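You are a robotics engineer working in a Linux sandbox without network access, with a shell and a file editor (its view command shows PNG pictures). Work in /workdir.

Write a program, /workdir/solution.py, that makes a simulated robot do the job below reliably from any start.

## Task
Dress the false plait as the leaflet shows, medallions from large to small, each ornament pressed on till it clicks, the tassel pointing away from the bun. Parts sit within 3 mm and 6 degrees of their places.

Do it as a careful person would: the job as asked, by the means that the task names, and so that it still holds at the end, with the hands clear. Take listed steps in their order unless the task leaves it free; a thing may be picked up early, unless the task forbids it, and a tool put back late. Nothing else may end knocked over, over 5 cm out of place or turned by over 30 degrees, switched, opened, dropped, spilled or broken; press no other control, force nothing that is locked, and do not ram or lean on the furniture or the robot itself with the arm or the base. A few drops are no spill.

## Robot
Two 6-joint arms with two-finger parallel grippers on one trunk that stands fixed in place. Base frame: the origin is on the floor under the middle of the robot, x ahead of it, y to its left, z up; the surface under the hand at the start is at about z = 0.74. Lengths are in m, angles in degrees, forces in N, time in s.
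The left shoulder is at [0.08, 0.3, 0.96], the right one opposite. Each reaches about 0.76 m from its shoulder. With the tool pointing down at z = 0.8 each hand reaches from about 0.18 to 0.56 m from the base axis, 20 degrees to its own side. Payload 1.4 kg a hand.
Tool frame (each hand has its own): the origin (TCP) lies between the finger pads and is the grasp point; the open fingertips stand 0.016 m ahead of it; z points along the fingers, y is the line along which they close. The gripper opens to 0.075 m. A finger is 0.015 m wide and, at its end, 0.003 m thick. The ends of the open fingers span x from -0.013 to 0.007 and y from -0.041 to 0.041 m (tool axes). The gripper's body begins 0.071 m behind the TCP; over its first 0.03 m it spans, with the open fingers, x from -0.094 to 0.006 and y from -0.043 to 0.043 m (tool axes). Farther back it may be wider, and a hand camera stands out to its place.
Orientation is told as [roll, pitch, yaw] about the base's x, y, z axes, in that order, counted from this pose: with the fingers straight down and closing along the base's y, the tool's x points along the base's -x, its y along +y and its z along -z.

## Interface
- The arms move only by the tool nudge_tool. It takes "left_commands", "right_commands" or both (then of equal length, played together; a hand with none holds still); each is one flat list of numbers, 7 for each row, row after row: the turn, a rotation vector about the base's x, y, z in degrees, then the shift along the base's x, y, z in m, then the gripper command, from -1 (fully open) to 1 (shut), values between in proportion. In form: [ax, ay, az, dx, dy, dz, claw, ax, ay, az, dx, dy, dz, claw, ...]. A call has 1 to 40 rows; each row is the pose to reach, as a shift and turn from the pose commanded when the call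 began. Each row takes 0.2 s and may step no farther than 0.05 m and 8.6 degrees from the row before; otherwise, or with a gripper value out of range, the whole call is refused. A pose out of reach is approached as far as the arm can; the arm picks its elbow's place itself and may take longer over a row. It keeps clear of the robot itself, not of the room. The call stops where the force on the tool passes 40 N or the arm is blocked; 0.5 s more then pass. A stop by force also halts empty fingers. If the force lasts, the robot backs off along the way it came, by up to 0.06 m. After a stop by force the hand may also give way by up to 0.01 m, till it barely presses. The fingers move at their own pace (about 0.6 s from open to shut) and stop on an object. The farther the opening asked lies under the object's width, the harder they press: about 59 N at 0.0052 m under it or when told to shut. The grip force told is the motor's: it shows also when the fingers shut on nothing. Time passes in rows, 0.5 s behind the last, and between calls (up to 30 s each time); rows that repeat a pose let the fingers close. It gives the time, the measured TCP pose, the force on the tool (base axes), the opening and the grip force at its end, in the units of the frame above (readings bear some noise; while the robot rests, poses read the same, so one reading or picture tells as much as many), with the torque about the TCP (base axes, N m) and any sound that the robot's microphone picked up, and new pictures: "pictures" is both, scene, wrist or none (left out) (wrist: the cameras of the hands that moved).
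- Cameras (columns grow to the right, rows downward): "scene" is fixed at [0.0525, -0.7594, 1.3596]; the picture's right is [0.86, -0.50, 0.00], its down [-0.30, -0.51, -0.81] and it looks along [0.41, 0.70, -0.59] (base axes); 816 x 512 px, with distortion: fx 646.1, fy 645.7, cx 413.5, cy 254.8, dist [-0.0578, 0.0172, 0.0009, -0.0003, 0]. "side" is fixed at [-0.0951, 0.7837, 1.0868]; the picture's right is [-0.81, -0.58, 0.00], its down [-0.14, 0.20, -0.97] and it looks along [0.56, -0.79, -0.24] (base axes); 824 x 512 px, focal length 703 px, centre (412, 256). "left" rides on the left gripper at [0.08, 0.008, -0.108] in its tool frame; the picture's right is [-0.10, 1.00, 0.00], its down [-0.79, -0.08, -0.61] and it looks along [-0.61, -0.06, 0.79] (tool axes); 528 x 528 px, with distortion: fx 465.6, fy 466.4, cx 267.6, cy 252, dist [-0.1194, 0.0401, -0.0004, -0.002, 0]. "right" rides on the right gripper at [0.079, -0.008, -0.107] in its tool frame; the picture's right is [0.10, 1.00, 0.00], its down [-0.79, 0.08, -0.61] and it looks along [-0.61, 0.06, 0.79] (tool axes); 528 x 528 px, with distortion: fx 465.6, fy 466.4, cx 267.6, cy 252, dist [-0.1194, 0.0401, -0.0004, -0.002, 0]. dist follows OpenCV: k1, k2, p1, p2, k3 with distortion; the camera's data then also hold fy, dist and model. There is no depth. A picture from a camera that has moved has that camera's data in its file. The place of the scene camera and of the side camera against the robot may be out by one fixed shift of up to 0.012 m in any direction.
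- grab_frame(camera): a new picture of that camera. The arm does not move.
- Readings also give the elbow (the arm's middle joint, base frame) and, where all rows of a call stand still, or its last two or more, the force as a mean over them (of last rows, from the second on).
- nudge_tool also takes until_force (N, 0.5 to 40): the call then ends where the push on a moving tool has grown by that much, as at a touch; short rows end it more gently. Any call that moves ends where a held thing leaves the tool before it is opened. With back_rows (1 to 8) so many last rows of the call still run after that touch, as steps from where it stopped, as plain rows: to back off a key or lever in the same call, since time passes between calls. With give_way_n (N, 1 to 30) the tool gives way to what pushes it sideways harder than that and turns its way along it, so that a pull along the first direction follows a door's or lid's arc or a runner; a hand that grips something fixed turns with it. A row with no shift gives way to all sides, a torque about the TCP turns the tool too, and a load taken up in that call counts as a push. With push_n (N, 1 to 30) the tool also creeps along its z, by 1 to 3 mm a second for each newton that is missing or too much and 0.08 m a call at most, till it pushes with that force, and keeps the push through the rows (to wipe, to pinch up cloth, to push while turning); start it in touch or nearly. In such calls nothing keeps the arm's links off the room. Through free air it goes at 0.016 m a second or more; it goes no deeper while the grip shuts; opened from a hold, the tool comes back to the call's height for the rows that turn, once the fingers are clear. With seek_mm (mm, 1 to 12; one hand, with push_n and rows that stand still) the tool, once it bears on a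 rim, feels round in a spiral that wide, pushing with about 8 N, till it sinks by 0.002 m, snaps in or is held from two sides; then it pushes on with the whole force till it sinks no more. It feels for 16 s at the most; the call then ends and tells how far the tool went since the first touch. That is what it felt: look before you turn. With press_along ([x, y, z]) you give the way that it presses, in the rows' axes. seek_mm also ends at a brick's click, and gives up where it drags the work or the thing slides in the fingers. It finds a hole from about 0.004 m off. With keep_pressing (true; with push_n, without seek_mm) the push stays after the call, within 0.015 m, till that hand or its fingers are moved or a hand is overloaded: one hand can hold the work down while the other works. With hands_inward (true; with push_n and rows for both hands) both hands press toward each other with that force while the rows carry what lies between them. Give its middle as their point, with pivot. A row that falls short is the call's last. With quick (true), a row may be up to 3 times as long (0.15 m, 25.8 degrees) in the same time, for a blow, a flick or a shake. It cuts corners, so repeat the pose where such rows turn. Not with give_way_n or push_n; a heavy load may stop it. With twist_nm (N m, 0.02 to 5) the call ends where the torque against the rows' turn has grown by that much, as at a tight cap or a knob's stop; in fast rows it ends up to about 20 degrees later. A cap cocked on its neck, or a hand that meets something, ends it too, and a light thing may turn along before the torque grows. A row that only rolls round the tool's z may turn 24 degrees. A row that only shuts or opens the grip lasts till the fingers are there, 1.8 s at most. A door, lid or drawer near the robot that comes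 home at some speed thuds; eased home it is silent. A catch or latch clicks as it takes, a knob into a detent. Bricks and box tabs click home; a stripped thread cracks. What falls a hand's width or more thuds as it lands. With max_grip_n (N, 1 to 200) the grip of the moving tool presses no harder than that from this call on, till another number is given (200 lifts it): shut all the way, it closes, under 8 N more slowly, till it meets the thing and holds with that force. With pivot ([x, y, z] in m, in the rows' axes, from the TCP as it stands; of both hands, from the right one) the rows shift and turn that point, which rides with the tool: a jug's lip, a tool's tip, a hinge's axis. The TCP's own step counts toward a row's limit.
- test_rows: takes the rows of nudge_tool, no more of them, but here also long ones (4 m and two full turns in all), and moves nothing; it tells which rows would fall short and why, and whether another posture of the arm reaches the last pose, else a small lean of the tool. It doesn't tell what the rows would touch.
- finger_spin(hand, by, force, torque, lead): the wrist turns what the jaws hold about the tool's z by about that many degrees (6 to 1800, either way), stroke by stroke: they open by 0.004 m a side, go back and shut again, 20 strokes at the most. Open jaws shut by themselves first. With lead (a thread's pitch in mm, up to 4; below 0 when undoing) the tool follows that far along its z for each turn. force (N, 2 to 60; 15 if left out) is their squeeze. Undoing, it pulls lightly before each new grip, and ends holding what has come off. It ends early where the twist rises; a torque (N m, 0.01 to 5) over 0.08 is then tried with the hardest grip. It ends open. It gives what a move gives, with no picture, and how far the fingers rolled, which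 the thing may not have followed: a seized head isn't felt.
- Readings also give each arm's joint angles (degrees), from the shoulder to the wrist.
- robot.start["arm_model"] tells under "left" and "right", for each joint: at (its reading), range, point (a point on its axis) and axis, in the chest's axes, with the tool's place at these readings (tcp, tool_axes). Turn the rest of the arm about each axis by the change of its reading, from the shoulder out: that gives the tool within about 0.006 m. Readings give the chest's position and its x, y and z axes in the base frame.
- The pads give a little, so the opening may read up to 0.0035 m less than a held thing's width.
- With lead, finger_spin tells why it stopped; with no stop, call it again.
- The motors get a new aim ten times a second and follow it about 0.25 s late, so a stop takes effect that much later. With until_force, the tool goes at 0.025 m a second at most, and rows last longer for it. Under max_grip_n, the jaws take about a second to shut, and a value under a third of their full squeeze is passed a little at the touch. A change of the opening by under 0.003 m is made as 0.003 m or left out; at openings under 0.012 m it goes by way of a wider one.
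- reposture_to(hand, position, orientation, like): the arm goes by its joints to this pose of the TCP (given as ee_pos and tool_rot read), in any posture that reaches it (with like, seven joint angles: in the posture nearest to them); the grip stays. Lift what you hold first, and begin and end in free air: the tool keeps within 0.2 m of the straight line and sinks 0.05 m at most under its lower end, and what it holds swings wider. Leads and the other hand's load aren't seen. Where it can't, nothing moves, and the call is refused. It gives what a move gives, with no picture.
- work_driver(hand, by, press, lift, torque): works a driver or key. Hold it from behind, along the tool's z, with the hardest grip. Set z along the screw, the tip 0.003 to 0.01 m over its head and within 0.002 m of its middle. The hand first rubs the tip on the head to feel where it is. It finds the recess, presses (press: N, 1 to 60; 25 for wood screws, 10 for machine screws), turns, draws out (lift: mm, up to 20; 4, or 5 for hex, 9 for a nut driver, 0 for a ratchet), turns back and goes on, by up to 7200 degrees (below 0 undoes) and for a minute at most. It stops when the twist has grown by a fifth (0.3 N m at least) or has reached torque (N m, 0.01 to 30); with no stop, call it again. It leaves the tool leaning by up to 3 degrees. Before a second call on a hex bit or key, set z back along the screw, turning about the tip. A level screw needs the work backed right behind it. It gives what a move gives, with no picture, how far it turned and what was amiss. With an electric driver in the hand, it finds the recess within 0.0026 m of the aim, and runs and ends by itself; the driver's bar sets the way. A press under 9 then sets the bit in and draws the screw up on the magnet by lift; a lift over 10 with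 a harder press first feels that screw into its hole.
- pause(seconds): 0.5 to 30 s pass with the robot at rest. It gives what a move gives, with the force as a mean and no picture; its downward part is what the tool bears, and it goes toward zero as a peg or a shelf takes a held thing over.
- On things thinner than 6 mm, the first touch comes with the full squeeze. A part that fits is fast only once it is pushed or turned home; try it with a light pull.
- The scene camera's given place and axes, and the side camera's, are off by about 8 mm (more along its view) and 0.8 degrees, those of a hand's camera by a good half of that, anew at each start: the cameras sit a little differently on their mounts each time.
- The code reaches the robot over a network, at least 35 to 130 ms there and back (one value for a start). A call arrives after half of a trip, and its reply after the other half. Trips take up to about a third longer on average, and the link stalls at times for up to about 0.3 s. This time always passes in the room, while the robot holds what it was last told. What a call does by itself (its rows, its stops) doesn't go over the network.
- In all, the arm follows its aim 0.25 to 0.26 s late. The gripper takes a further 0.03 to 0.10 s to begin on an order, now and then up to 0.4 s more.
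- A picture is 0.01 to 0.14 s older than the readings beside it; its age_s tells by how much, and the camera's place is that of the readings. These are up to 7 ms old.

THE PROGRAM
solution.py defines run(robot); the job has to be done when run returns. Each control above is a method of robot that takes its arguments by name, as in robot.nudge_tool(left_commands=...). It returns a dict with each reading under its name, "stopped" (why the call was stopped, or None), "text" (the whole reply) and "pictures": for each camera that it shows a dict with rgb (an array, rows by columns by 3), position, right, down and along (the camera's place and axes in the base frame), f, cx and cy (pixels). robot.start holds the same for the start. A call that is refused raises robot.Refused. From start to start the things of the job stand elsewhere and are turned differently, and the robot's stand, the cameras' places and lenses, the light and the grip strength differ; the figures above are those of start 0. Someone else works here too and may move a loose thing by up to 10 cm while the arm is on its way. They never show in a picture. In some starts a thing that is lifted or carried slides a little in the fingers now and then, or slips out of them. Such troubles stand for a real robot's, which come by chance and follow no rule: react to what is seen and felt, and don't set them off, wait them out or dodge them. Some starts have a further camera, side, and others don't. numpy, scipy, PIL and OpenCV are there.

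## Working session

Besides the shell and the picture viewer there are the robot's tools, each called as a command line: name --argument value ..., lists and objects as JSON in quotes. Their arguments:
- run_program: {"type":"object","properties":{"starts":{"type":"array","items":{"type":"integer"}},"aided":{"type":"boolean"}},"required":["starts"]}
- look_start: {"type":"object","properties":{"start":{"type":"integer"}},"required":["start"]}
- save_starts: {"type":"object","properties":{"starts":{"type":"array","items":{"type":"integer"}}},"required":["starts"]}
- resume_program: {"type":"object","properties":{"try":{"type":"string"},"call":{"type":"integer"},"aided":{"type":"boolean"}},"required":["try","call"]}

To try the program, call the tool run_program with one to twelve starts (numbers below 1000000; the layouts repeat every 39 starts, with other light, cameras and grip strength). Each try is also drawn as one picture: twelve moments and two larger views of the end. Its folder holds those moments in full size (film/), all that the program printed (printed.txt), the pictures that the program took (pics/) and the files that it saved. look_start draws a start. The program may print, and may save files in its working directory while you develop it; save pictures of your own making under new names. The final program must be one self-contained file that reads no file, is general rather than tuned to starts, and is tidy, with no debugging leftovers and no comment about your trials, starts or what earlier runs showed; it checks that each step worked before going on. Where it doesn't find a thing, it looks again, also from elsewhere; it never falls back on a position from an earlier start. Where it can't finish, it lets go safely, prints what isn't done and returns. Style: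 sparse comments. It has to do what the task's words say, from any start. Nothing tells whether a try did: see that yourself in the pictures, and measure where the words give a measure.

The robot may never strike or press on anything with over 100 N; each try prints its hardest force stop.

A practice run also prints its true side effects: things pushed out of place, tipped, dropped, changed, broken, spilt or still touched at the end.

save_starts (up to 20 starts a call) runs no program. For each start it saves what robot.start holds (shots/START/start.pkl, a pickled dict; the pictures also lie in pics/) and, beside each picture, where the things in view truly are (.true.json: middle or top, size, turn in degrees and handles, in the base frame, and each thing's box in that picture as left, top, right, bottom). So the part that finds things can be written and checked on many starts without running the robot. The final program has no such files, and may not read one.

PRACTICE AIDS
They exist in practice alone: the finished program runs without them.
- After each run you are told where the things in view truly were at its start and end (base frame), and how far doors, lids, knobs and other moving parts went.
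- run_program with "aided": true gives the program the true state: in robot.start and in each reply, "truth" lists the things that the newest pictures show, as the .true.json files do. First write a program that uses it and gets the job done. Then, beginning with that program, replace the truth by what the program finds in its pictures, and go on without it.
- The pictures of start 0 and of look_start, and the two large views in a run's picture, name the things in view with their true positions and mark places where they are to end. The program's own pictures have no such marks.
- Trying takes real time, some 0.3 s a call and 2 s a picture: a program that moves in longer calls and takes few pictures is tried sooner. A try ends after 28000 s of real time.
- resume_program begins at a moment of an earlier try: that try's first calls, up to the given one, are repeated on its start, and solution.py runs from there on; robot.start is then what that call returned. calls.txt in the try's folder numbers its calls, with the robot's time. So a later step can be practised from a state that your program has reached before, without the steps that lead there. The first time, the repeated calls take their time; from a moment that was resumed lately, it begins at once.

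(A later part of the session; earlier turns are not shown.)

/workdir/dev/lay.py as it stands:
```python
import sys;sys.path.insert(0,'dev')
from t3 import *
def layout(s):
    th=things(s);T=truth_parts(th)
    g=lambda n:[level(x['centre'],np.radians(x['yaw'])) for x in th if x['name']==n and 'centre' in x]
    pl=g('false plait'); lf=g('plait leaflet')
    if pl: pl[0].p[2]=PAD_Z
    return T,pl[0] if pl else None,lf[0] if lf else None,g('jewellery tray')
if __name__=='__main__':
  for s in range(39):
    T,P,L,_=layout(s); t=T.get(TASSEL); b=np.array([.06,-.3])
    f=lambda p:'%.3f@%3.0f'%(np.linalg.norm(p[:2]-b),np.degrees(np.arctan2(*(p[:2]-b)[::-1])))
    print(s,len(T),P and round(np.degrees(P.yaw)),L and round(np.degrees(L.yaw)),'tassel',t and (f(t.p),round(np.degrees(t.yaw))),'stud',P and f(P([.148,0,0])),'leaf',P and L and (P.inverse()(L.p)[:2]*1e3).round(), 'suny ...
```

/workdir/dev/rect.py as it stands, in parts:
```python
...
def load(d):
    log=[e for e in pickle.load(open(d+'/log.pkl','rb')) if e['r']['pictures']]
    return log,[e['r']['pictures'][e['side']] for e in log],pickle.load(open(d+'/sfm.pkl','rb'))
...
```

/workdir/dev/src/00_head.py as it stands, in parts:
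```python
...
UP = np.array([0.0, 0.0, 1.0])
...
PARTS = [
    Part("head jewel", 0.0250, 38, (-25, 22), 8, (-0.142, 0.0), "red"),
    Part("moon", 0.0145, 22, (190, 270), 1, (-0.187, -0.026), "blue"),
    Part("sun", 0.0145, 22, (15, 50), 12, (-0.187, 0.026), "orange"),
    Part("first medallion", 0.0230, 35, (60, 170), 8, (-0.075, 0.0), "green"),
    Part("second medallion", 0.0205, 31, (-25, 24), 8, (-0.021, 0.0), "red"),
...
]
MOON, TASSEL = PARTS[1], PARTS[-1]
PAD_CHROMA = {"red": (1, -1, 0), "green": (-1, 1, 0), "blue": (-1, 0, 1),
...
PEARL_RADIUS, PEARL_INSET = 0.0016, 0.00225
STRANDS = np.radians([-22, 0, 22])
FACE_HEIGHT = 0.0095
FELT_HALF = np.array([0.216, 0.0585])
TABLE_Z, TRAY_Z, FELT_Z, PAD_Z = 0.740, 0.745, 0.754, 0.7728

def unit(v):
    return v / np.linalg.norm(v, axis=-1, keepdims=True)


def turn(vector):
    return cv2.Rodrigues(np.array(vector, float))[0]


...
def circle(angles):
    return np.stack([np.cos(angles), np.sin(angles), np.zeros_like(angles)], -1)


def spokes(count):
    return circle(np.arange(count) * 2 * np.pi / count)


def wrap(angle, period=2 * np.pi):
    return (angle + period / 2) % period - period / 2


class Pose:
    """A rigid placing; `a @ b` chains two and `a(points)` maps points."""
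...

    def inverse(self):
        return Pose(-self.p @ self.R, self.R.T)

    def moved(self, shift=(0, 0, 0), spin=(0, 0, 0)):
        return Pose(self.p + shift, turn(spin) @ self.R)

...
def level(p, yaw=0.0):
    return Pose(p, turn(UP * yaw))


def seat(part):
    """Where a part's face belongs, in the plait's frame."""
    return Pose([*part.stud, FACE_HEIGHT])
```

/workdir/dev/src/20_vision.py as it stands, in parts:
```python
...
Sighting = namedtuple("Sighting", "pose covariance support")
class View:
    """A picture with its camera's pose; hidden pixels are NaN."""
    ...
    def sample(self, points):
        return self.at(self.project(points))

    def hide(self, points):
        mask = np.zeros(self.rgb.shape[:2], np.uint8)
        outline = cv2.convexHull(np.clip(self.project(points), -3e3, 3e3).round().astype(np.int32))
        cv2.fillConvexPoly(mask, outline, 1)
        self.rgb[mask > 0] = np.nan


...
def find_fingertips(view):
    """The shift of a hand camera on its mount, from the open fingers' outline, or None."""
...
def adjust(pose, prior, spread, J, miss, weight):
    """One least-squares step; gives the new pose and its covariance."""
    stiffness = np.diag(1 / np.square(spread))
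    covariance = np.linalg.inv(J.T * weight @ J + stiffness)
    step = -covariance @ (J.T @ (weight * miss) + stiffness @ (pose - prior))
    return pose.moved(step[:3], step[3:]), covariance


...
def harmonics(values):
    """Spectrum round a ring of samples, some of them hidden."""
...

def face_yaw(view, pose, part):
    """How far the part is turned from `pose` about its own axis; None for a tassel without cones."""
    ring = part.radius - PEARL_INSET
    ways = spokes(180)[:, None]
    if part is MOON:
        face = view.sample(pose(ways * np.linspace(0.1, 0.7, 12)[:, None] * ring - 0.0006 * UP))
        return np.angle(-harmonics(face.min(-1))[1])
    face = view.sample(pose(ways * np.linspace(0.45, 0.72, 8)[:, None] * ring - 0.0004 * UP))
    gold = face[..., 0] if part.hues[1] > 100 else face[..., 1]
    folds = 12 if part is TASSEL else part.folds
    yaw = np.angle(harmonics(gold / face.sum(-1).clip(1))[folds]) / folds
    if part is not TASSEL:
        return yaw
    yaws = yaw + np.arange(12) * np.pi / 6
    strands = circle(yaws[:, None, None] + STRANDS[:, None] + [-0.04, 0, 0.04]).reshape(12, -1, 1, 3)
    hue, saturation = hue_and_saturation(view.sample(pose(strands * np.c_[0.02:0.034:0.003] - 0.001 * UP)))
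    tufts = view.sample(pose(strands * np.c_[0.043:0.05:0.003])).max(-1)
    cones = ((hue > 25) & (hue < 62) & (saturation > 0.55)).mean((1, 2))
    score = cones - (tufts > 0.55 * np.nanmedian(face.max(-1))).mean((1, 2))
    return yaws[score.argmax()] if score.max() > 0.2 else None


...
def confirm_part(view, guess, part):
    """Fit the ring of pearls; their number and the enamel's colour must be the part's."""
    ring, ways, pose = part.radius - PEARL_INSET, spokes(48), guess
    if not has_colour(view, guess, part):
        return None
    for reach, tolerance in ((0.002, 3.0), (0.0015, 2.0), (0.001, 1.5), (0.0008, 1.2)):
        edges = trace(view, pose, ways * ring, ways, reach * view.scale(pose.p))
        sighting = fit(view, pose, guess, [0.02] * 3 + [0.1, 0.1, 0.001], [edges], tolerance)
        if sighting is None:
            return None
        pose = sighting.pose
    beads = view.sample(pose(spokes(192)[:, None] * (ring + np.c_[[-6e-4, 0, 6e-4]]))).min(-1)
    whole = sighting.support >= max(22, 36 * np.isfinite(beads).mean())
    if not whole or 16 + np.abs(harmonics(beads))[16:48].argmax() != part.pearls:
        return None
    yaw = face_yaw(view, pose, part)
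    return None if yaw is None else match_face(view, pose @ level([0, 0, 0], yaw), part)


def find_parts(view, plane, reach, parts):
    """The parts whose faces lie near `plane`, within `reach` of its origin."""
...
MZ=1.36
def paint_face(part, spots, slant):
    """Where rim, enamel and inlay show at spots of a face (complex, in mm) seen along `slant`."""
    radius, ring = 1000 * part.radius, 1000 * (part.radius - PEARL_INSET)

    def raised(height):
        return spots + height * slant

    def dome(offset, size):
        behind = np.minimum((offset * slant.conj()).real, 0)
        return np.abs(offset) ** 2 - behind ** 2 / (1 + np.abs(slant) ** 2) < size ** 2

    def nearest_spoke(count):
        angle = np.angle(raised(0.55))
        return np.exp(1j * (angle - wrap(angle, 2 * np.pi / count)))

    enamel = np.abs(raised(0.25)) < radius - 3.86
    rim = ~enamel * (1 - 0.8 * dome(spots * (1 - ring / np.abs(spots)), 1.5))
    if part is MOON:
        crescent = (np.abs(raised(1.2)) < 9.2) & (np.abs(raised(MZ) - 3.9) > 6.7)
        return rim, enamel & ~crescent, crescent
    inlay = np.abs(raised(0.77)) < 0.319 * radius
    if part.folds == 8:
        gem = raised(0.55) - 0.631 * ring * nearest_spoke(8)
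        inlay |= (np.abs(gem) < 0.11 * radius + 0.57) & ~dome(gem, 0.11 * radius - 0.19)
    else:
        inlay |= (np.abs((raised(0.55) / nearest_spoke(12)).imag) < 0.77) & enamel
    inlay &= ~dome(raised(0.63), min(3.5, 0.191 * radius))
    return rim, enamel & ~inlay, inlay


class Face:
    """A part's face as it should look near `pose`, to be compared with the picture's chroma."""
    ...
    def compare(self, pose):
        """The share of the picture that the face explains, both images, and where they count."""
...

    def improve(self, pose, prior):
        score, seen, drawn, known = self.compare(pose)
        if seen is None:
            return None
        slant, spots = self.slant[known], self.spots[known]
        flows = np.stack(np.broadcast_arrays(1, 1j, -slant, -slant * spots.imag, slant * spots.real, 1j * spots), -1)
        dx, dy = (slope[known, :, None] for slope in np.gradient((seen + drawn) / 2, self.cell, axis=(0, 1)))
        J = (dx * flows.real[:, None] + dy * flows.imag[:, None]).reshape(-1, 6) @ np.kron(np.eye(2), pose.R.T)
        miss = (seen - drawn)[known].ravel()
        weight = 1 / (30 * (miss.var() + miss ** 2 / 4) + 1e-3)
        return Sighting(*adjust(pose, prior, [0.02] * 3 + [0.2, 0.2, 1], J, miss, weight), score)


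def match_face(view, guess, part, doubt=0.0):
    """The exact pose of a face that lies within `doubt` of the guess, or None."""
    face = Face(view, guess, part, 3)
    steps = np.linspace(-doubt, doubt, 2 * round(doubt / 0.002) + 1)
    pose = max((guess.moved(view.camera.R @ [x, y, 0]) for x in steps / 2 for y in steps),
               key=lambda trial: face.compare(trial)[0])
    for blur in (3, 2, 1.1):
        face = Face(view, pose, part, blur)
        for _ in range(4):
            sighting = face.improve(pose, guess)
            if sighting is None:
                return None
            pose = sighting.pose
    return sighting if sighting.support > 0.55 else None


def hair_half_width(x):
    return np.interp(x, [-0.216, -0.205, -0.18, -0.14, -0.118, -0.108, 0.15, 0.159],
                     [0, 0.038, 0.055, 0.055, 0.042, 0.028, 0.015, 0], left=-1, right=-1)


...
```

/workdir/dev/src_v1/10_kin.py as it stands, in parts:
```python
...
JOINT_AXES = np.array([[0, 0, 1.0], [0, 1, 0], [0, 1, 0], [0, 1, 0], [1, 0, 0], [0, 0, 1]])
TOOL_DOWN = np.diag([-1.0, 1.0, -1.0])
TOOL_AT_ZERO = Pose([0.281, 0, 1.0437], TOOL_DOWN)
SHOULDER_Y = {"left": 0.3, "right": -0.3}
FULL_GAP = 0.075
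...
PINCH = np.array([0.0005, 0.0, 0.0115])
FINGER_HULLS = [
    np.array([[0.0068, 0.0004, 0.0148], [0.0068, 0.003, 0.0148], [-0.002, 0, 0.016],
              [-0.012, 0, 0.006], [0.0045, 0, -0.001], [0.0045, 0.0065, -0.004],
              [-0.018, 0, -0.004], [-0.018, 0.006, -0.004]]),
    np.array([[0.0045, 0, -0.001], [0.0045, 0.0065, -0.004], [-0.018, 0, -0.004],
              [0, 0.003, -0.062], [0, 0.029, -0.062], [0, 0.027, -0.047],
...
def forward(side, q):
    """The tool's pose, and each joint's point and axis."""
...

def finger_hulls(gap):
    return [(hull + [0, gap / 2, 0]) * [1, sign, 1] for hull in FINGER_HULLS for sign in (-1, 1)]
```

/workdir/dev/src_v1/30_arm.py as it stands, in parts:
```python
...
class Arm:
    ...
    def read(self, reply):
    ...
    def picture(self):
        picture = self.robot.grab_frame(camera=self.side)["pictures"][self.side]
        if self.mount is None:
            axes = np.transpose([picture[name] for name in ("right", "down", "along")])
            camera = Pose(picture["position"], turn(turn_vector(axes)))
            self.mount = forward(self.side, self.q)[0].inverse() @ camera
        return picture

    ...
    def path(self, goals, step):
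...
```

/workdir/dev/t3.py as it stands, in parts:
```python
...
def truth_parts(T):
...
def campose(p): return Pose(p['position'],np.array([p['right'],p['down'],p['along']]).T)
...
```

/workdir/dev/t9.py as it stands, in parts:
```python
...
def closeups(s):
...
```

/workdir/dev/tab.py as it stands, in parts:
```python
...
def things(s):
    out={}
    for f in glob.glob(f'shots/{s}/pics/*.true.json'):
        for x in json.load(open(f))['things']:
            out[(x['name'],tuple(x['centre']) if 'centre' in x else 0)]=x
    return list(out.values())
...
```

View /workdir/dev/a.png

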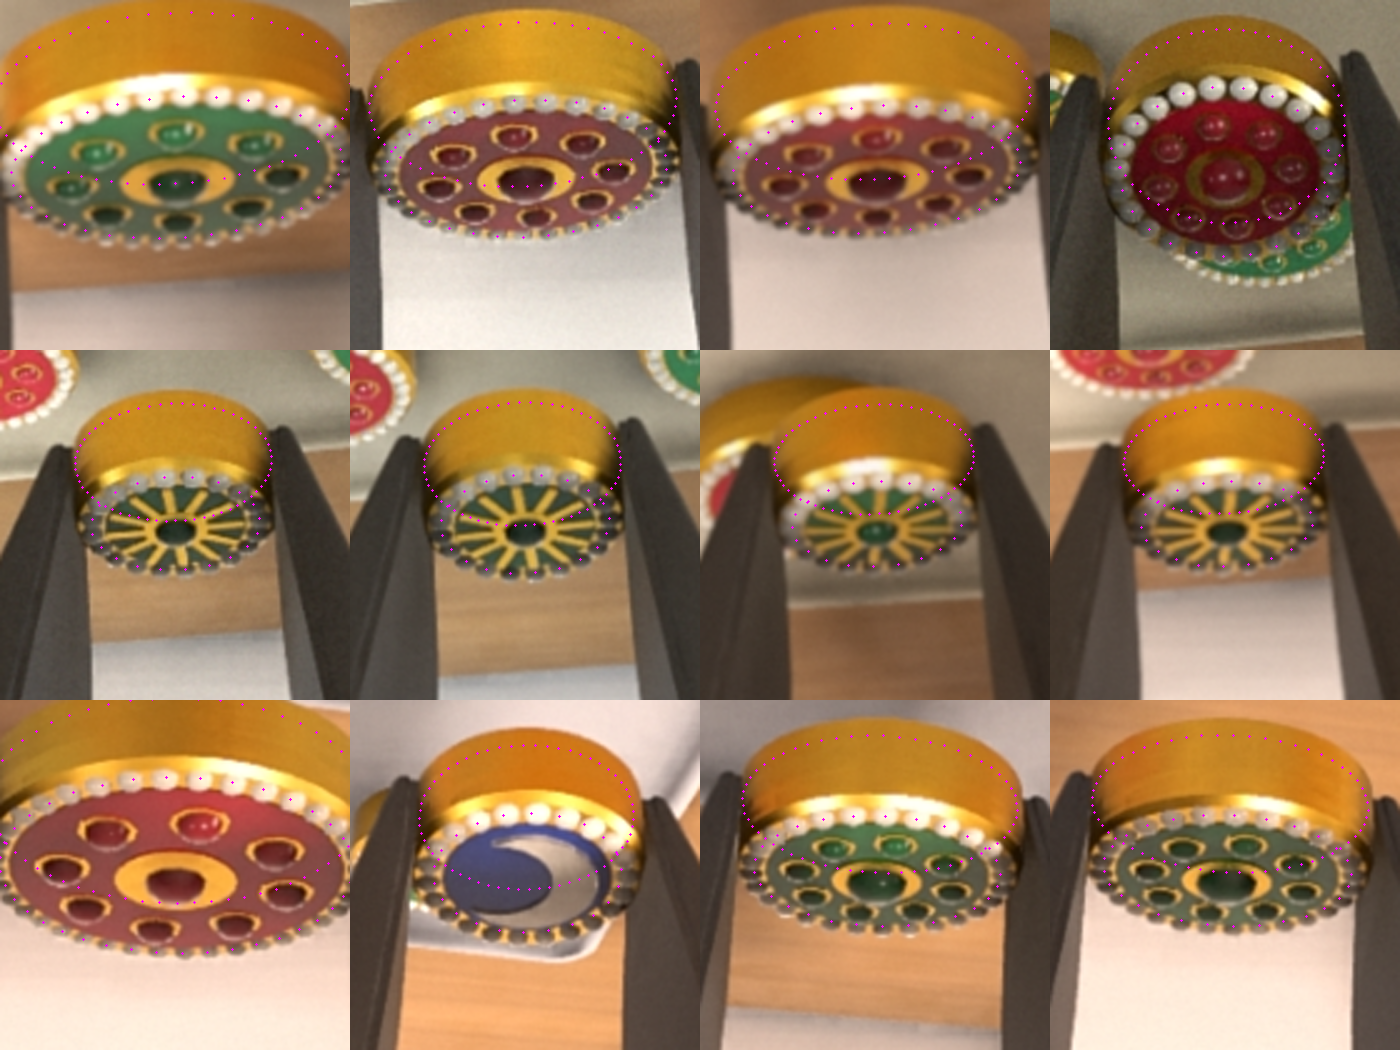

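```bash
cd /workdir && python3 - <<'E'
p='dev/src/20_vision.py'
s=open(p).read()
old=s[s.index("def match_face"):s.index("def hair_half_width")]
new='''def match_face(view, guess, part, doubt=0.0):
    """The exact pose of a face that lies within `doubt` above or below the guess in the picture."""
    poses = [guess.moved(view.camera.R[:, 1] * by) for by in np.arange(-doubt, doubt + 1e-4, 0.002)]
    for blur, kept in ((3, 4), (2, 1), (1.1, 1)):
        face = Face(view, poses[0], part, blur)
        sightings = sorted(filter(None, (face.improve(pose, guess) for pose in poses)), key=lambda s: -s.support)
        if not sightings:
            return None
        poses = [sighting.pose for sighting in sightings[:kept]]
    best = sightings[0]
    if part is MOON:
        yaw = np.angle(pearl_spectrum(view, best.pose, part)[part.pearls]) / part.pearls
        best = best._replace(pose=best.pose @ level([0, 0, 0], yaw))
    return best if best.support > 0.65 else None


'''
s=s.replace(old,new)
old=s[s.index("    def improve"):s.index("def match_face")]
new='''    def improve(self, pose, prior):
        for _ in range(4):
            score, seen, drawn, known = self.compare(pose)
            if seen is None:
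                return None
            slant, spots = self.slant[known], self.spots[known]
            flows = np.broadcast_arrays(1, 1j, -slant, -slant * spots.imag, slant * spots.real, 1j * spots)
            flows = np.stack(flows, -1)[:, None] @ np.kron(np.eye(2), pose.R.T)
            dx, dy = np.gradient((seen + drawn) / 2, self.cell, axis=(0, 1))
            J = (dx[known, :, None] * flows.real + dy[known, :, None] * flows.imag).reshape(-1, 6)
            miss = (seen - drawn)[known].ravel()
            weight = 1 / (30 * self.blur ** 2 * (miss.var() + miss ** 2 / 4) + 1e-3)
            pose, covariance = adjust(pose, prior, [0.01] * 3 + [0.1, 0.1, 0.2], J, miss, weight)
        return Sighting(pose, covariance, score)


'''
s=s.replace(old,new)
s=s.replace('''def face_yaw(''','''def pearl_spectrum(view, pose, part):
    beads = view.sample(pose(spokes(192)[:, None] * (part.radius - PEARL_INSET + np.c_[[-6e-4, 0, 6e-4]])))
    return harmonics(beads.min(-1) / (beads.max(-1) + 5))


def face_yaw(''')
s=s.replace('''    beads = view.sample(pose(spokes(192)[:, None] * (ring + np.c_[[-6e-4, 0, 6e-4]]))).min(-1)
    whole = sighting.support >= max(22, 36 * np.isfinite(beads).mean())
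    if not whole or 16 + np.abs(harmonics(beads))[16:48].argmax() != part.pearls:''','''    whole = sighting.support >= max(22, 36 * np.isfinite(view.sample(pose(ways * ring))).mean())
    if not whole or 16 + np.abs(pearl_spectrum(view, pose, part))[16:48].argmax() != part.pearls:''')
open(p,'w').write(s)
E
sed -i 's/FACE_HEIGHT = 0.0095/FACE_HEIGHT = 0.011/' dev/src/00_head.py
cat > dev/t15.py <<'E'
import sys;sys.path.insert(0,'dev')
from t9 import *
import t3
R=[]
def rec(v,g,tag):
    f=Face(v,g,MOON,1.5); r=f.improve(f.improve(g,g).pose,g); e=r.pose.inverse()(v.camera.p)
    ph=np.degrees(np.angle(pearl_spectrum(v,r.pose,MOON)[22])/22)
    R.append((e[1]/e[2],ph,np.linalg.norm(e),r.support)); 
for s in (0,5,7,14):
    for k,c in enumerate(closeups(s)):
        if c['part'] is not MOON: continue
        g=c['at']
        r=match_face(c['view'],g@level([0,0,0],wrap(c['true'].yaw-g.yaw)),MOON,.008) if c['held'] else find_parts(c['view'],level(g.p),.06,[MOON]).get(MOON)
        rec(c['view'],r.pose,(s,k))
for s in range(40):
    d=pickle.load(open(f'shots/{s}/start.pkl','rb')); T=truth_parts(things(s))
    v=View(d['pictures']['right'],campose(d['pictures']['right']))
    r=find_parts(v,level(T[MOON].p),.06,[MOON]).get(MOON)
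    if r: rec(v,r.pose,s)
for r in sorted(R): print(np.array(r),end=' ')
E
python3 dev/t15.py
```

```text
[-1.21 -0.31  0.15  0.95] [-1.17 -0.49  0.15  0.91] [-1.11  6.35  0.46  0.94] [-1.01 -3.03  0.51  0.92] [-1.01  1.89  0.17  0.96] [-1.    6.3   0.45  0.94] [-0.99  6.85  0.45  0.93] [-0.97 -0.85  0.16  0.97] [-0.97 -0.36  0.16  0.97] [-0.95  7.81  0.52  0.93] [-0.93 -4.38  0.48  0.94] [-0.9   3.95  0.17  0.96] [-0.89  1.59  0.15  0.97] [-0.87  1.07  0.15  0.97] [-0.87  6.35  0.43  0.95] [-0.86  7.94  0.45  0.94] [-0.85  1.44  0.15  0.97] [-0.85  1.09  0.15  0.97] [-0.82  6.04  0.46  0.93] [-0.82  4.69  0.41  0.94] [-0.8  -4.63  0.45  0.92] [-0.78  2.48  0.19  0.98] [-0.77  2.73  0.18  0.98] [-0.76  6.68  0.44  0.95] [-0.74  7.52  0.47  0.94] [-0.73  3.41  0.21  0.96] [-0.73  8.12  0.41  0.95] [-0.72  4.7   0.4   0.96] [-0.72 -8.06  0.42  0.95] [-0.71  2.47  0.18  0.98] [-0.71  7.11  0.43  0.93] [-0.69  4.38  0.18  0.99] [-0.63  5.14  0.17  0.98] [-0.61  5.92  0.4   0.96] [-0.61  4.89  0.17  0.99] [-0.58  4.26  0.23  0.98] [-0.56  4.71  0.44  0.96] [-0.55  3.81  0.44  0.95] [-0.55  4.32  0.23  0.98] [-0.53  3.83  0.38  0.95] [-0.52  3.27  0.37  0.96] [-0.51  4.63  0.38  0.96] [-0.51  0.92  0.39  0.95] [-0.47  5.08  0.4   0.95] [-0.39  2.62  0.35  0.97] [-0.39  3.59  0.36  0.96] [-0.39  3.12  0.21  0.99] [-0.36  3.71  0.35  0.98] [-0.31  3.78  0.39  0.96] [-0.18  1.44  0.35  0.98] 
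```

```bash
cd /workdir && python3 - <<'E'
import pickle,glob,re,collections
log=pickle.load(open('runs/009_start0/log.pkl','rb'))
for n,kw,r in log:
    if n=='grab_frame': print(r.keys(), r['text'][:300], r['pictures']['left'].keys()); break
for n,kw,r in log:
    if n=='nudge_tool' and 'seek_mm' in kw: print(r['text'], r['stopped']); break
c=collections.Counter()
for f in glob.glob('runs/*/log.pkl'):
    try: log=pickle.load(open(f,'rb'))
    except Exception as e: continue
    for e in log:
        try: n,kw,r=e
        except Exception: continue
        if isinstance(r,dict) and 'text' in r:
            for l in r['text'].split('\n'):
                if not l.startswith(('left_','right_','chest','time_s')): c[(n,re.sub(r'-?[\d.]+','#',l)[:260])]+=1
        elif isinstance(r,str): c[(n,re.sub(r'-?[\d.]+','#',r)[:200])]+=1
for k,v in c.most_common(25): print(v,k)
E
```

```text
dict_keys(['stopped', 'text', 'taken', 'truth', 'pictures']) taken dict_keys(['position', 'right', 'down', 'along', 'f', 'cx', 'cy', 'fy', 'dist', 'model', 'age_s', 'rgb'])
time_s: 129.8
left_ee_pos: [0.3507, 0.0176, 0.7958]
left_tool_rot: [-3.3, -26.0, 2.7]
left_ft_force: [-1.1, -1.4, 3.6]
left_mean force: [-2.75, 1.45, 10.57]
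left_moment: [0.25, 0.11, 0.01]
left_finger_gap: 0.0398
left_grip_force: 59.0
left_joint angles: [46.9, 29.9, 0.0, 111.8, 18.3, 107.2, 45.8]
left_elbow: [0.164, 0.189, 1.189]
right_ee_pos: [0.2965, -0.3952, 0.9593]
right_tool_rot: [0.4, 1.9, -0.9]
right_ft_force: [0.4, -0.4, 1.6]
right_mean force: [-0.02, 0.01, 0.04]
right_moment: [0.0, 0.01, -0.01]
right_finger_gap: 0.075
right_grip_force: 0.0
right_joint angles: [-18.8, 7.2, 0.0, 102.0, 72.7, 90.2, -17.8]
right_elbow: [0.11, -0.3171, 1.2221]
left joints allow a turn about the tool's z of: [170.0, -70.0]
the left tool went since the first touch: [-0.002, 0.0009, -0.004]
chest position: [0.0, -0.0, 0.9601]
chest axes: [[1.0, 0.0, 0.0001], [0.0, 1.0, 0.0], [-0.0001, 0.0, 1.0]]
heard: snap
stopped in row 3 (left hand): it sank and bears again, or is held from two sides; the commanded pose is now the measured one stopped in row 3 (left hand): it sank and bears again, or is held from two sides; the commanded pose is now the measured one
807 ('nudge_tool', "left joints allow a turn about the tool's z of: [#, #]")
248 ('grab_frame', 'taken')
244 ('nudge_tool', "right joints allow a turn about the tool's z of: [#, #]")
4 ('nudge_tool', 'heard: snap')
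1 ('nudge_tool', "left hand out of reach, approached as far as the arm can: row # (row #: the arm would meet the robot's body; short by # m and # degrees)")
1 ('nudge_tool', 'the left tool went since the first touch: [#, #, #]')
1 ('nudge_tool', 'stopped in row # (left hand): it sank and bears again, or is held from two sides; the commanded pose is now the measured one')
1 ('nudge_tool', 'REFUSED row # steps farther than a row can; nothing moved')
```

```bash
cd /workdir && python3 - <<'E'
p='dev/src/10_kin.py'
s=open(p).read()
old=s[s.index("def inverse"):s.index("def finger_hulls")]
new='''def inverse(side, goal):
    """The joint angles that put the tool at goal; the elbow is straight where it is too far."""
    hand = goal @ TOOL_AT_ZERO.inverse()
    x, y, z = hand([0.325, 0, 1.21]) - [0.06, SHOULDER_Y[side], 0.96]
    swing = np.arctan2(y, x)
    R = turn(-swing * UP) @ hand.R
    pitch = np.arctan2(R[0, 2], R[2, 2])
    reach = complex(z, np.hypot(x, y) - 0.02) + 0.074 * np.exp(1j * pitch)
    upper, lower = 0.264, abs(FOREARM)
    bend = np.arccos(np.clip((abs(reach) ** 2 - upper ** 2 - lower ** 2) / (2 * upper * lower), -1, 1))
    shoulder, elbow = np.angle(reach / (upper + lower * np.exp(1j * bend))), bend - np.angle(FOREARM)
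    return np.array([swing, shoulder, elbow, pitch - shoulder - elbow,
                     np.arcsin(-R[1, 2]), np.arctan2(R[1, 0], R[1, 1])])


def hand_axes(yaw, lean, roll=0.0):
    """Tool axes with the fingers leaning outward by `lean` toward `yaw`."""
    return turn(UP * yaw) @ turn([0, -lean, 0]) @ turn([roll, 0, 0]) @ TOOL_DOWN


def hand_angles(axes):
    return Rotation.from_matrix(axes @ TOOL_DOWN).as_euler("ZYX") * [1, -1, 1]


'''
s=s.replace(old,new)
s=s.replace('''TOOL_DOWN = np.diag''','''JOINT_LIMITS = np.radians([[-140, -88, -88, -178, -88, -118], [140, 118, 85, -2, 88, 118]])
FOREARM = 0.06 + 0.245j
TOOL_DOWN = np.diag''')
open(p,'w').write(s)
p='dev/src/20_vision.py'
s=open(p).read()
s=s.replace('MZ=1.36\n','').replace('raised(MZ)','raised(1.5)')
open(p,'w').write(s)
p='dev/src/00_head.py'
s=open(p).read()
s=s.replace('MOON, TASSEL = PARTS[1], PARTS[-1]','MOON, TASSEL, PLAIT = PARTS[1], PARTS[-1], "plait"')
s=s.replace('''def unit(v):''','''class Setback(Exception):
    """A step did not work."""


def unit(v):''')
open(p,'w').write(s)
E
cat > dev/src/30_arm.py <<'E'

# ---------------------------------------------------------------------- arms

JOINT_SIGNS = {"left": [-1, 1, 1, 1, 1, 1], "right": [1, 1, 1, 1, -1, -1]}
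SLACK_FORTH = np.radians([0.58, 1.4, 0.8, 1.25, 1.0, 1.0])
SLACK_BACK = np.radians([0.58, 1.55, 1.1, 1.3, 1.0, 1.0])
JOINT_STIFFNESS = np.array([80.0, 80, 80, 10, 10, 10])


def slack(way):
    return way * np.where(way > 0, SLACK_FORTH, SLACK_BACK)


class Arm:
    """One arm, driven by its joints so that their friction and reading errors can be made up for."""

    def __init__(self, robot, side, offsets):
        self.robot, self.side, self.offsets = robot, side, offsets
        self.opening = FULL_GAP
        self.sounds = ""
        self.read(robot.start)
        self.aim = self.q
        self.first_picture = self.picture()
        self.given_mount = forward(side, self.q)[0].inverse() @ camera_pose(self.first_picture)
        self.mount = self.given_mount

    def read(self, reply):
        angles = reply[f"{self.side}_tool_rot"]
        axes = Rotation.from_euler("xyz", angles, degrees=True).as_matrix() @ TOOL_DOWN
        self.q = inverse(self.side, Pose(reply[f"{self.side}_ee_pos"], axes))
        self.gap = reply[f"{self.side}_finger_gap"]
        self.sounds += str(reply.get("heard") or "")

    @property
    def tool(self):
        return forward(self.side, self.q + self.offsets)[0]

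    def jacobian(self, at):
        return jacobian(at, *forward(self.side, self.q + self.offsets)[1:])

    def joints(self, goal):
        return inverse(self.side, goal) - self.offsets

    def picture(self):
        return self.robot.grab_frame(camera=self.side)["pictures"][self.side]

    def look(self):
        picture = self.picture()
        self.q = inverse(self.side, camera_pose(picture) @ self.given_mount.inverse())
        view = View(picture, self.tool @ self.mount)
        for hull in finger_hulls(self.gap):
            view.hide(self.tool(hull))
        return view

    def calibrate(self):
        """Find how the camera sits on its mount, with the fingers against changing backgrounds."""
        picture = dict(self.first_picture)
        for lean in (0.9, 0.6, 1.1):
            self.go(Pose([0.4, 1.2 * SHOULDER_Y[self.side], 1.0], hand_axes(0, lean)))
            picture["rgb"] = np.maximum(picture["rgb"], self.picture()["rgb"])
            shift = find_fingertips(View(picture, self.given_mount))
            if shift is not None:
                self.mount = self.given_mount.moved(shift)
                return

    def send(self, aims, **options):
        """Command these joint angles, one set a row; gives the reason if the arm was stopped."""
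        for first in range(0, len(aims), 40):
            origin, rows = forward(self.side, self.aim)[0], []
            for aim in aims[first:first + 40]:
                step = forward(self.side, aim)[0] - origin
                rows += [*np.degrees(step[3:]), *step[:3], 1 - 2 * self.opening / FULL_GAP]
            reply = self.robot.nudge_tool(**{f"{self.side}_commands": list(map(float, rows))}, **options)
            self.read(reply)
            self.aim = self.q if reply["stopped"] else aim
            if reply["stopped"]:
                return reply["stopped"]
        return None

    def follow(self, path):
        """Lead each joint along the path by its slack."""
        way, aims = np.zeros(6), [self.q]
        for before, after in zip([self.q] + path, path):
            way = np.clip(way + (after - before) / np.radians(0.15), -1, 1)
            aims.append(after + slack(way))
        stopped = self.send(aims + [aims[-1]] * 2 + [path[-1]])
        if stopped:
            raise Setback(stopped)

    def go(self, *goals, step=0.025):
        path, here = [], self.tool
        for goal in goals:
            first, last = (np.r_[pose.p, hand_angles(pose.R)] for pose in (here, goal))
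            count = max(np.linalg.norm(goal.p - here.p) / step, np.linalg.norm((last - first)[3:]) / 0.075)
            for spot in np.linspace(first, last, int(count) + 2)[1:]:
                path.append(self.joints(Pose(spot[:3], hand_axes(*spot[3:]))))
            here = goal
        self.follow(path)

    def settle(self, goal, point, tolerance):
        """Trim the level place of a point of the tool with the wrist, which sticks least."""
        for _ in range(4):
            miss = np.r_[(goal(point) - self.tool(point))[:2], (goal - self.tool)[5]]
            if np.linalg.norm(miss * [1, 1, 0.04]) < tolerance:
                return
            change = np.linalg.solve(self.jacobian(self.tool(point))[[0, 1, 5], 3:], miss)
            self.follow([self.q + np.r_[0, 0, 0, change.clip(-0.05, 0.05)]])

    def press(self, goal, point, most):
        """Go down to goal and push straight down on a point of the tool till something snaps."""
        first, last = self.q, self.joints(goal)
        lead = slack(np.clip((last - first) / np.radians(0.4), -1, 1))
        per_newton = -self.jacobian(goal(point))[2] / JOINT_STIFFNESS
        self.sounds = ""
        stopped = self.send(list(np.linspace(first, last, 5) + lead)
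                            + [last + lead + force * per_newton for force in range(12)])
        for force in range(12, most, 3):
            if not stopped and not self.snapped:
                stopped = self.send([last + lead + (force + more) * per_newton for more in (1, 2, 3)])
        self.relax()

    def seek(self, force):
        """Feel round for the stud under a held part, then push."""
        self.send([self.aim] * 3, push_n=force, seek_mm=5, press_along=[0, 0, -1])
        self.relax()

    @property
    def snapped(self):
        return "snap" in self.sounds or "click" in self.sounds

    def relax(self):
        for rows in (6, 2):
            self.send(list(np.linspace(self.aim, self.q, rows + 1)[1:]))

    def grip(self, opening):
        self.opening = min(opening, FULL_GAP)
        self.send([self.aim] * 3)

E
cat > dev/src/40_map.py <<'E'

# ----------------------------------------------------------------------- map

class Map:
    """A Kalman filter over the errors of the joint readings and each thing's x, y, z and yaw."""

    def __init__(self):
        self.slots = {thing: 12 + 4 * index + np.arange(4) for index, thing in enumerate([PLAIT] + PARTS)}
        self.slots.update(left=np.arange(6), right=6 + np.arange(6))
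        self.state = np.zeros(12 + 4 * (1 + len(PARTS)))
        self.offsets = {"left": self.state[:6], "right": self.state[6:12]}
        self.covariance = np.eye(len(self.state)) * np.radians(1.8) ** 2
        self.tilts, self.last_joints = {}, {}

    def __contains__(self, thing):
        return thing in self.tilts

    def __getitem__(self, thing):
        *p, yaw = self.state[self.slots[thing]]
        return level(p, yaw).moved(spin=self.tilts[thing])

    def loosen(self, thing, spread):
        slots = self.slots[thing]
        self.covariance[slots, slots] += np.square(spread)

    def put(self, thing, pose, tilt=(0, 0, 0)):
        slots = self.slots[thing]
        self.state[slots] = *pose.p[:2], PAD_Z if thing is PLAIT else pose.p[2], pose.yaw
        self.covariance[slots] = self.covariance[:, slots] = 0
        self.loosen(thing, [0.05, 0.05, 0.002 if thing is PLAIT else 0.05, 0.3])
        self.tilts[thing] = tilt

    def see(self, arm, thing, sighting):
        pose = sighting.pose
        if thing is not PLAIT:
            change = self[thing if thing in self else PLAIT].yaw - pose.yaw
            pose = pose @ level([0, 0, 0], change - wrap(change, 2 * np.pi / thing.folds))
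        travel = np.abs(arm.q - self.last_joints.get(arm.side, arm.q))
        self.last_joints[arm.side] = arm.q
        self.loosen(arm.side, 0.001 + 0.006 * travel + 0.004 * travel.max())

        ray = pose.p - (arm.tool @ arm.mount).p
        doubt = ray @ ray * (0.4 if thing is PLAIT else 1)
        noise = sighting.covariance + np.diag([0.0002 + 0.01 * ray @ ray] * 3 + [0.003 + 0.3 * doubt] * 3) ** 2
        noise[:3, :3] += np.outer(unit(ray), unit(ray)) * (0.05 * doubt) ** 2
        H = np.zeros((6, len(self.state)))
        H[:, self.slots[arm.side]] = arm.jacobian(pose.p)
        H[[0, 1, 2, 5], self.slots[thing]] = -1
        for moved in (thing not in self, True):
            if moved:
                self.put(thing, pose)
            self.tilts[thing] = (0, 0, 0)
            miss, weight = self[thing] - pose, np.linalg.inv(H @ self.covariance @ H.T + noise)
            if miss @ weight @ miss < 35:
                gain = self.covariance @ H.T @ weight
                self.state += gain @ miss
                self.covariance -= gain @ H @ self.covariance
                self.covariance = (self.covariance + self.covariance.T) / 2
                return
        if thing is PLAIT:
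            raise Setback("the plait does not seem to lie flat")
        self.put(thing, pose, (pose - level(pose.p, pose.yaw))[3:])

E
cat > dev/src/50_plan.py <<'E'

# ------------------------------------------------------------------ planning

Move = namedtuple("Move", "arm grasp rest")
GRASP_YAWS, GRASP_LEANS = np.radians(np.arange(0, 360, 15)), np.radians([4, 12, 20, 27, 34, 41])
TIP_ROOM = 0.0025
TRAVEL_Z = 0.825
HAND_POINTS = np.array([(x, side * y, z) for side in (-1, 0, 1) for x, y, z in (
    (0.0, 0.04, 0.015), (-0.065, 0.05, -0.064), (-0.094, 0.045, -0.071), (-0.094, 0.05, -0.11),
    (0.006, 0.06, -0.065), (0.055, 0.033, -0.12), (0.105, 0.033, -0.09), (0.11, 0.033, -0.125))])


def grasp_pose(yaw, lean):
    """The tool in a part's frame, its fingertips just above the part's foot."""
    axes = hand_axes(yaw, lean)
    lowest = (FINGER_HULLS[0] @ axes[2]).min()
    return Pose([*-(axes @ PINCH)[:2], TIP_ROOM - FACE_HEIGHT - lowest], axes)


GRASPS = [grasp_pose(yaw, lean) for yaw in GRASP_YAWS for lean in GRASP_LEANS]


def bulk(part):
    """Upright cylinders that hold a part, as x, y, top and radius in its frame."""
    discs = [(0, 0, 0.003, part.radius)]
    if part is TASSEL:
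        discs += [(*way[:2] * far, top, size) for way in circle(STRANDS)
                  for far, top, size in ((0.018, 0, 0.003), (0.03, 0.003, 0.005), (0.046, 0.009, 0.009))]
    return np.array(discs)


class Planner:
    """Rates hand poses for reach and room, and picks arms, grasps, resting places and routes."""

    def __init__(self, arms, places):
        self.arms, self.map = arms, places
        self.leaflet = (0.375, 0.0, np.inf)

    def note_leaflet(self):
        """The leaflet leans back from just behind the plait's board."""
        x, y, _ = self.map[PLAIT].p
        self.leaflet = (x + 0.075, y, 0.25)

    def leaflet_room(self, points):
        foot, middle, half_width = self.leaflet
        x, y, z = np.transpose(points)
        return np.max([0.88 * (foot - x) + 0.47 * (z - TABLE_Z), np.abs(y - middle) - half_width, z - 1.02], 0)

    def strain(self, arm, goal, push=0.0):
        """How awkward a pose is for the arm; infinite where it can't be had."""
        q = inverse(arm.side, goal)
        tool, points, axes = forward(arm.side, q)
        told = q - arm.offsets
        bend = min(q[2], told[2]) + np.angle(FOREARM)
        if bend < 0.3 or (told < JOINT_LIMITS[0] + 0.1).any() or (told > JOINT_LIMITS[1] - 0.1).any():
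            return np.inf
        told -= push * jacobian(tool.p, points, axes)[2] / JOINT_STIFFNESS
        x, y, z = forward(arm.side, told)[0](arm.given_mount.p)
        trunk = min(max(x - 0.19, z - 0.86), np.hypot(x - 0.06, abs(y) - 0.3) - 0.1, np.hypot(x, y) - 0.15)
        hand = tool(HAND_POINTS)
        room = min(trunk, self.leaflet_room(hand).min(), self.leaflet_room(points[3:]).min() - 0.045)
        if room < 0 or hand[hand[:, 2].argsort()[3], 2] < TABLE_Z + 0.015:
            return np.inf
        return ((max(0.03 - room, 0) / 0.02) ** 2 + (max(0.9 - bend, 0) / 0.35) ** 2
                + (q[4] / 0.6) ** 2 + (q[5] / 1.7) ** 4)

    def obstacles(self, part):
        """Upright cylinders for the hair and the other parts, as x, y, top and radius."""
        x = np.arange(-0.115, 0.15, 0.008)
        hair = np.vstack([np.c_[x, 0 * x, 0 * x - 0.003, hair_half_width(x + 0.007)], [-0.162, 0, -0.003, 0.056]])
        things = [(self.map[PLAIT], hair)]
        things += [(self.map[other], bulk(other)) for other in PARTS if other in self.map and other is not part]
        return np.vstack([np.c_[pose(discs[:, :3]), discs[:, 3]] for pose, discs in things])

    def costs(self, part, pose, spare, push=0.0):
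        """For each arm and grasp, the cost of holding the part at pose and opening by `spare` a side."""
        discs = np.vstack([self.obstacles(part), np.c_[pose(bulk(part)[1:, :3]), bulk(part)[1:, 3]]])
        fingers = np.vstack([hull for gap in (0, spare) for hull in finger_hulls(2 * (part.radius + gap))[:2]])
        costs = np.full((len(self.arms), len(GRASPS)), np.inf)
        for index, grasp in enumerate(GRASPS):
            goal = pose @ grasp
            points = goal(np.vstack([fingers, HAND_POINTS[HAND_POINTS[:, 2] < 0]]))[:, None]
            apart = np.linalg.norm(points[..., :2] - discs[:, :2], axis=-1) - discs[:, 3]
            room = np.maximum(apart, 3 * (points[..., 2] - discs[:, 2])).min()
            lean = np.arccos(-goal.R[2, 2])
            cost = (max(0.008 - room, 0) / 0.004) ** 3 + ((lean - 0.3) / 0.25) ** 2
            costs[:, index] = [cost + self.strain(arm, goal, push) for arm in self.arms]
        return costs

    def rests(self, part):
        """Places on the felt, on the robot's side of the braid, where a round part can lie."""
        plait = self.map[PLAIT]
        near = -np.sign(plait.R[0, 1])
        spots = [(x, near * (hair_half_width(x) + part.radius + 0.007)) for x in np.arange(-0.06, 0.15, 0.03)]
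        spots = [(x, near * max(abs(y), 0.044)) for x, y in spots if abs(y) < 0.053] + [(0.19, 0)]
        return [plait @ Pose([x, y, FELT_Z - PAD_Z + FACE_HEIGHT]) for x, y in spots if part is not TASSEL]

    def plan(self, part, failed):
        """The next carry of a part: to its stud, or first to a rest from which it can get there."""
        pick = self.costs(part, self.map[part], 0.009)
        for grasp in failed:
            pick += [3 * (np.linalg.norm(grasp - other) < 0.4) for other in GRASPS]
        mount = self.costs(part, self.map[PLAIT] @ seat(part), 0.003, push=25)
        options = [(pick + mount, None)]
        for rest in self.rests(part) if options[0][0].min() > 4 else []:
            there = self.costs(part, rest, 0.009)
            for steps in range(0, len(GRASP_YAWS), 2):
                turned = np.roll(there, -steps * len(GRASP_LEANS), 1)
                options.append((pick + turned + (turned + mount).min() + 4,
                                rest @ level([0, 0, 0], GRASP_YAWS[steps])))
        costs, rest = min(options, key=lambda option: option[0].min())
        if np.isinf(costs.min()):
            raise Setback(f"no hand can bring the {part.name} to its stud")
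        arm, grasp = np.unravel_index(costs.argmin(), costs.shape)
        return Move(self.arms[arm], GRASPS[grasp], rest)

    def vantage(self, spot, distance):
        """The arm and tool pose that best show a spot from this distance, or None."""
        options = []
        for arm, yaw, lean in product(self.arms, np.arange(-1.2, 1.21, 0.2), np.arange(-0.3, 0.61, 0.15)):
            axes = hand_axes(yaw, lean)
            goal = Pose(spot - axes @ arm.mount([0, -0.17 * distance, distance]), axes)
            options.append((self.strain(arm, goal) + (lean / 0.3) ** 2 + yaw ** 2, arm, goal))
        cost, arm, goal = min(options, key=lambda option: option[0])
        return (arm, goal) if np.isfinite(cost) else None

    def route(self, here, goal):
        """Poses that lead to goal above the work and round the leaflet."""
        first, last = (pose.moved(UP * max(TRAVEL_Z - pose.p[2], 0)) for pose in (here, goal))
        if np.linalg.norm((goal - here) * [1, 1, 0, 0.05, 0.05, 0.05]) < 0.02:
            return [goal]
        wanted = min(0.03, *(self.leaflet_room(pose(HAND_POINTS)).min() - 0.002 for pose in (first, last)))
        for limit in np.arange(max(first.p[0], last.p[0]), 0.2, -0.02):
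            way = [first, *(pose.moved([min(limit - pose.p[0], 0), 0, 0]) for pose in (first, last)), last]
            swept = [np.linspace(a(HAND_POINTS), b(HAND_POINTS), 20) for a, b in zip(way, way[1:])]
            if self.leaflet_room(np.reshape(swept, (-1, 3))).min() > wanted:
                return way + [goal]
        return [first, last, goal]

E
cat > dev/t16.py <<'E'
import sys;sys.path.insert(0,'dev')
import t3
for f in sorted(t3.glob.glob('dev/src/[345]*.py')): exec(compile(open(f).read(),f,'exec'),vars(t3))
from t3 import *
from lay import layout
class A:
    def __init__(s,side): s.side=side;s.offsets=np.zeros(6);s.given_mount=s.mount=Pose([.08,0,-.108],np.transpose([[0,1,0],[-.79,0,-.61],[-.61,0,.79]]))
for s in eval(sys.argv[1]):
    T,P,L,_=layout(s); m=Map(); m.put(PLAIT,P); pl=Planner([A('left'),A('right')],m); pl.note_leaflet()
    for p in PARTS: m.put(p,level(T[p].p,P.yaw+wrap(T[p].yaw-P.yaw,2*np.pi/p.folds)))
    o=f'{s:2d} ';t0=time.time()
    for p in PARTS:
        o+='|'
        for k in range(3):
            try: mv=pl.plan(p,[])
            except Setback: o+=' FAIL'; break
            dest=mv.rest or P@seat(p); i=GRASPS.index(mv.grasp); a=pl.arms.index(mv.arm)
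            c=pl.costs(p,m[p],.009)[a,i]+pl.costs(p,dest,.009 if mv.rest else .003,0 if mv.rest else 25)[a,i]
            o+='%s%.0f/%.0f:%.0f%s'%(mv.arm.side[0].upper(),*np.degrees(hand_angles((dest@mv.grasp).R)[:2]),c,'>' if mv.rest else '')
            m.put(p,dest)
            if not mv.rest: break
    print(o,'%.0fs'%(time.time()-t0),flush=True)
E
(python3 dev/t16.py "range(0,39,2)" > /tmp/a.txt &  python3 dev/t16.py "range(1,39,2)" > /tmp/b.txt; wait; sort -n /tmp/a.txt /tmp/b.txt)
```

```text
 0 |R42/20:1|R57/27:2|L-33/20:0|L-33/20:0|L-63/27:4|R42/20:1|L-33/20:0|L-48/20:0|R72/12:1 3s
 1 |R-49/12:1|R101/12:2|R71/27:3|L-64/20:1|L-64/20:0|R-34/12:3|L-49/20:0|L-49/20:0|R101/12:1 3s
 2 |R26/27:2|R56/27:3|L-4/20:0|L-19/20:0|L-34/20:0|R26/20:0|L-34/20:0|L-49/20:1|R71/12:1 3s
 3 |R1/20:0|R16/20:0|L-44/20:0|L-29/20:0|L-44/27:1|R16/20:0|L-14/20:0>R16/20:0|L1/20:0>R16/20:0|R-74/12:1 5s
 4 |R-13/27:2|R17/20:0|L-28/20:0|L-43/27:3|L-43/34:6|R17/20:1|L-13/27:2>R17/20:0|L-13/27:2>R17/20:0|R-73/12:1 6s
 5 |R48/27:2|R63/34:4|L18/20:0|L3/12:0|L48/12:2|R48/20:0|L-27/20:1|L-42/20:1|R78/12:1 3s
 6 |R31/27:1|R46/27:3|L1/20:0|L-14/20:0|L-44/20:0|R16/27:2|L-44/20:1|L-44/27:1|R76/12:1 3s
 7 |R15/20:0|R15/20:0|L-30/20:0|L-15/20:0|L-45/20:1|R15/20:0|L-45/27:2|L-45/34:4|R-75/12:1 4s
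 8 |R29/20:0>L-16/20:0|R29/20:0>L-16/20:0|L-1/20:0|L14/20:0|L-31/20:1|R29/27:1|L-31/20:1|L-46/20:1|R74/20:1 5s
 9 |R18/20:0|R18/12:0|L-27/20:0|L-12/20:0|L-42/27:2|R3/20:1|L-42/27:2|L-42/34:4|R-72/12:1 4s
10 |R-14/20:1|R16/20:0|L-29/20:0|L-44/20:1|L-44/27:3|R-29/20:1|L-14/20:0>R16/20:0|L1/20:1>R16/20:0|R-74/12:1 5s
11 |R31/27:2|R31/27:2|L-29/20:0|L-29/20:1|L-29/27:2|R16/20:0|L1/20:0>R16/20:0|L1/20:0>R16/20:0|R-74/12:1 5s
12 |R26/27:2|R41/27:2|L-4/20:0|L-19/20:0|L-34/20:0|R26/20:1|L-34/27:1|L-49/27:2|R71/12:1 3s
13 |R49/12:1|R64/12:1|L-56/20:0|L-56/12:0|L-56/20:0|R49/12:1|L-56/20:1|L-56/27:2|R-71/12:1 3s
14 |R59/20:1|R59/20:1|L-61/12:1|L-46/12:0|L-61/12:0|R59/20:1|L-61/12:1|L-46/12:0|R74/12:1 3s
15 |R-2/34:6|R28/27:3|L-2/20:0|L-17/20:0|L-2/20:2|R13/34:5|L-32/27:1|L-47/27:3|R58/27:6 5s
16 |R-1/27:1|R29/20:1|L-31/20:0|L-16/20:0|L-31/27:1|R29/27:2|L-1/20:0>R14/20:0|L-1/20:0>R14/20:0|R-76/12:1 7s
17 |R18/27:2|R33/27:1|L-27/20:0|L-12/20:0|L-27/20:0|R18/27:2|L-42/27:3|L3/20:0>R18/20:0|R-72/12:1 6s
18 |R32/20:1|R32/27:2|L2/20:0|L-13/20:0|L-28/20:0|R62/27:4|L-43/20:0|L-43/20:1|R77/12:1 4s
19 |R41/27:2|R41/34:4|L-4/20:0|L-4/20:0|L-49/20:0|R56/20:1|L11/20:0|L-49/20:1|R71/12:1 5s
20 |R17/20:1|R17/27:2|L-28/20:0|L-28/20:1|L-28/27:2|R17/20:0|L2/20:0>R17/20:0|L2/20:0>R17/20:0|R-73/12:1 7s
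21 |R39/34:4|R24/20:0>L-36/20:0|L-6/20:0|L-6/20:0|L9/20:0|R9/20:1|L-36/20:0|L-51/20:1|R69/12:1 6s
22 |R50/12:1|R65/12:1|L-40/12:0|L-55/12:1|L-55/20:1|R50/20:2|L-40/12:0|L-55/20:0|R-70/12:1 5s
23 |R29/27:2|R44/27:2|L-1/20:0|L-1/20:0|L-1/20:1|R14/20:0|L-31/20:1|L-46/20:1|R-76/12:1 4s
24 |R11/20:0|R26/20:1|L-4/20:0|L-19/20:0|L-49/20:0|R41/27:3|L-34/27:1|L-49/27:2|R-79/12:1 4s
25 |R51/12:1|R66/12:1|L-39/12:0|L-39/12:0|L-39/12:0|R66/20:2|L-39/20:1|L-39/20:1|R-69/12:1 5s
26 |R15/27:3|R30/34:3|L0/20:0|L-15/20:0|L-30/27:1|R30/27:3|L0/20:0>R15/20:0|L0/20:0>R15/20:0|R-75/12:1 7s
27 |R35/20:1|R50/27:2|L5/20:0|L-10/20:0|L-55/20:1|R20/20:0|L-40/12:1|L-40/20:0|R-70/12:1 5s
28 |R27/27:2|R42/27:3|L-3/20:0|L-18/20:0|L-3/20:1|R27/20:0|L-33/27:2|L-33/34:3|R-78/12:1 4s
29 |R35/20:0|R65/20:1|L-25/20:1|L-40/20:0|L-70/27:3|R20/20:2|L-40/27:1|L-55/27:3|R-70/12:1 5s
30 |R51/34:4|R21/20:0>L-39/20:0|L6/20:0|L6/20:0|L21/20:1|R21/20:1|L21/20:1|L-39/20:1|R81/12:1 6s
31 |R27/20:0>L-48/20:0|R12/20:0>L-18/20:0|L-3/20:0|L-3/27:1|L-33/27:2|R27/20:0|L-33/27:2|L-33/27:3|R72/12:1 7s
32 |R13/20:0>L-17/20:0|R13/20:0>L-17/20:0|L-2/20:0|L-2/20:0|L13/20:0|R28/20:0|L-32/20:1|L-32/27:1|R73/12:1 6s
33 |R46/34:4|R16/20:1>L1/20:0|L1/20:0|L1/20:0|L-29/27:2|R76/34:6|L16/20:0|L16/20:1|R76/12:1 8s
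34 |R16/20:0>L-14/20:0|R31/20:0>L-14/20:0|L1/20:0|L1/20:0|L-29/20:0|R46/27:1|L-29/20:1|L-29/27:2|R76/20:1 6s
35 |R26/27:2|R56/27:4|L11/20:0|L-4/27:1|L-4/20:3|R56/27:4|L-34/20:1|L-49/20:1|R71/12:1 6s
36 |R34/27:1|R34/27:2|L4/20:0|L-11/27:1|L-26/27:2|R19/20:0|L4/20:0>R19/20:0|L4/20:0>R19/20:0|R-71/12:1 7s
37 |R45/34:4|R30/20:0>L-30/20:0|L0/20:0|L0/20:0|L0/20:1|R15/20:2|L15/20:0|L-45/20:1|R75/12:1 6s
38 |R25/20:1|R25/27:2|L-5/20:0|L-20/20:0|L-65/20:0|R10/20:0|L-50/20:1|L-50/27:2|R70/12:1 4s
```

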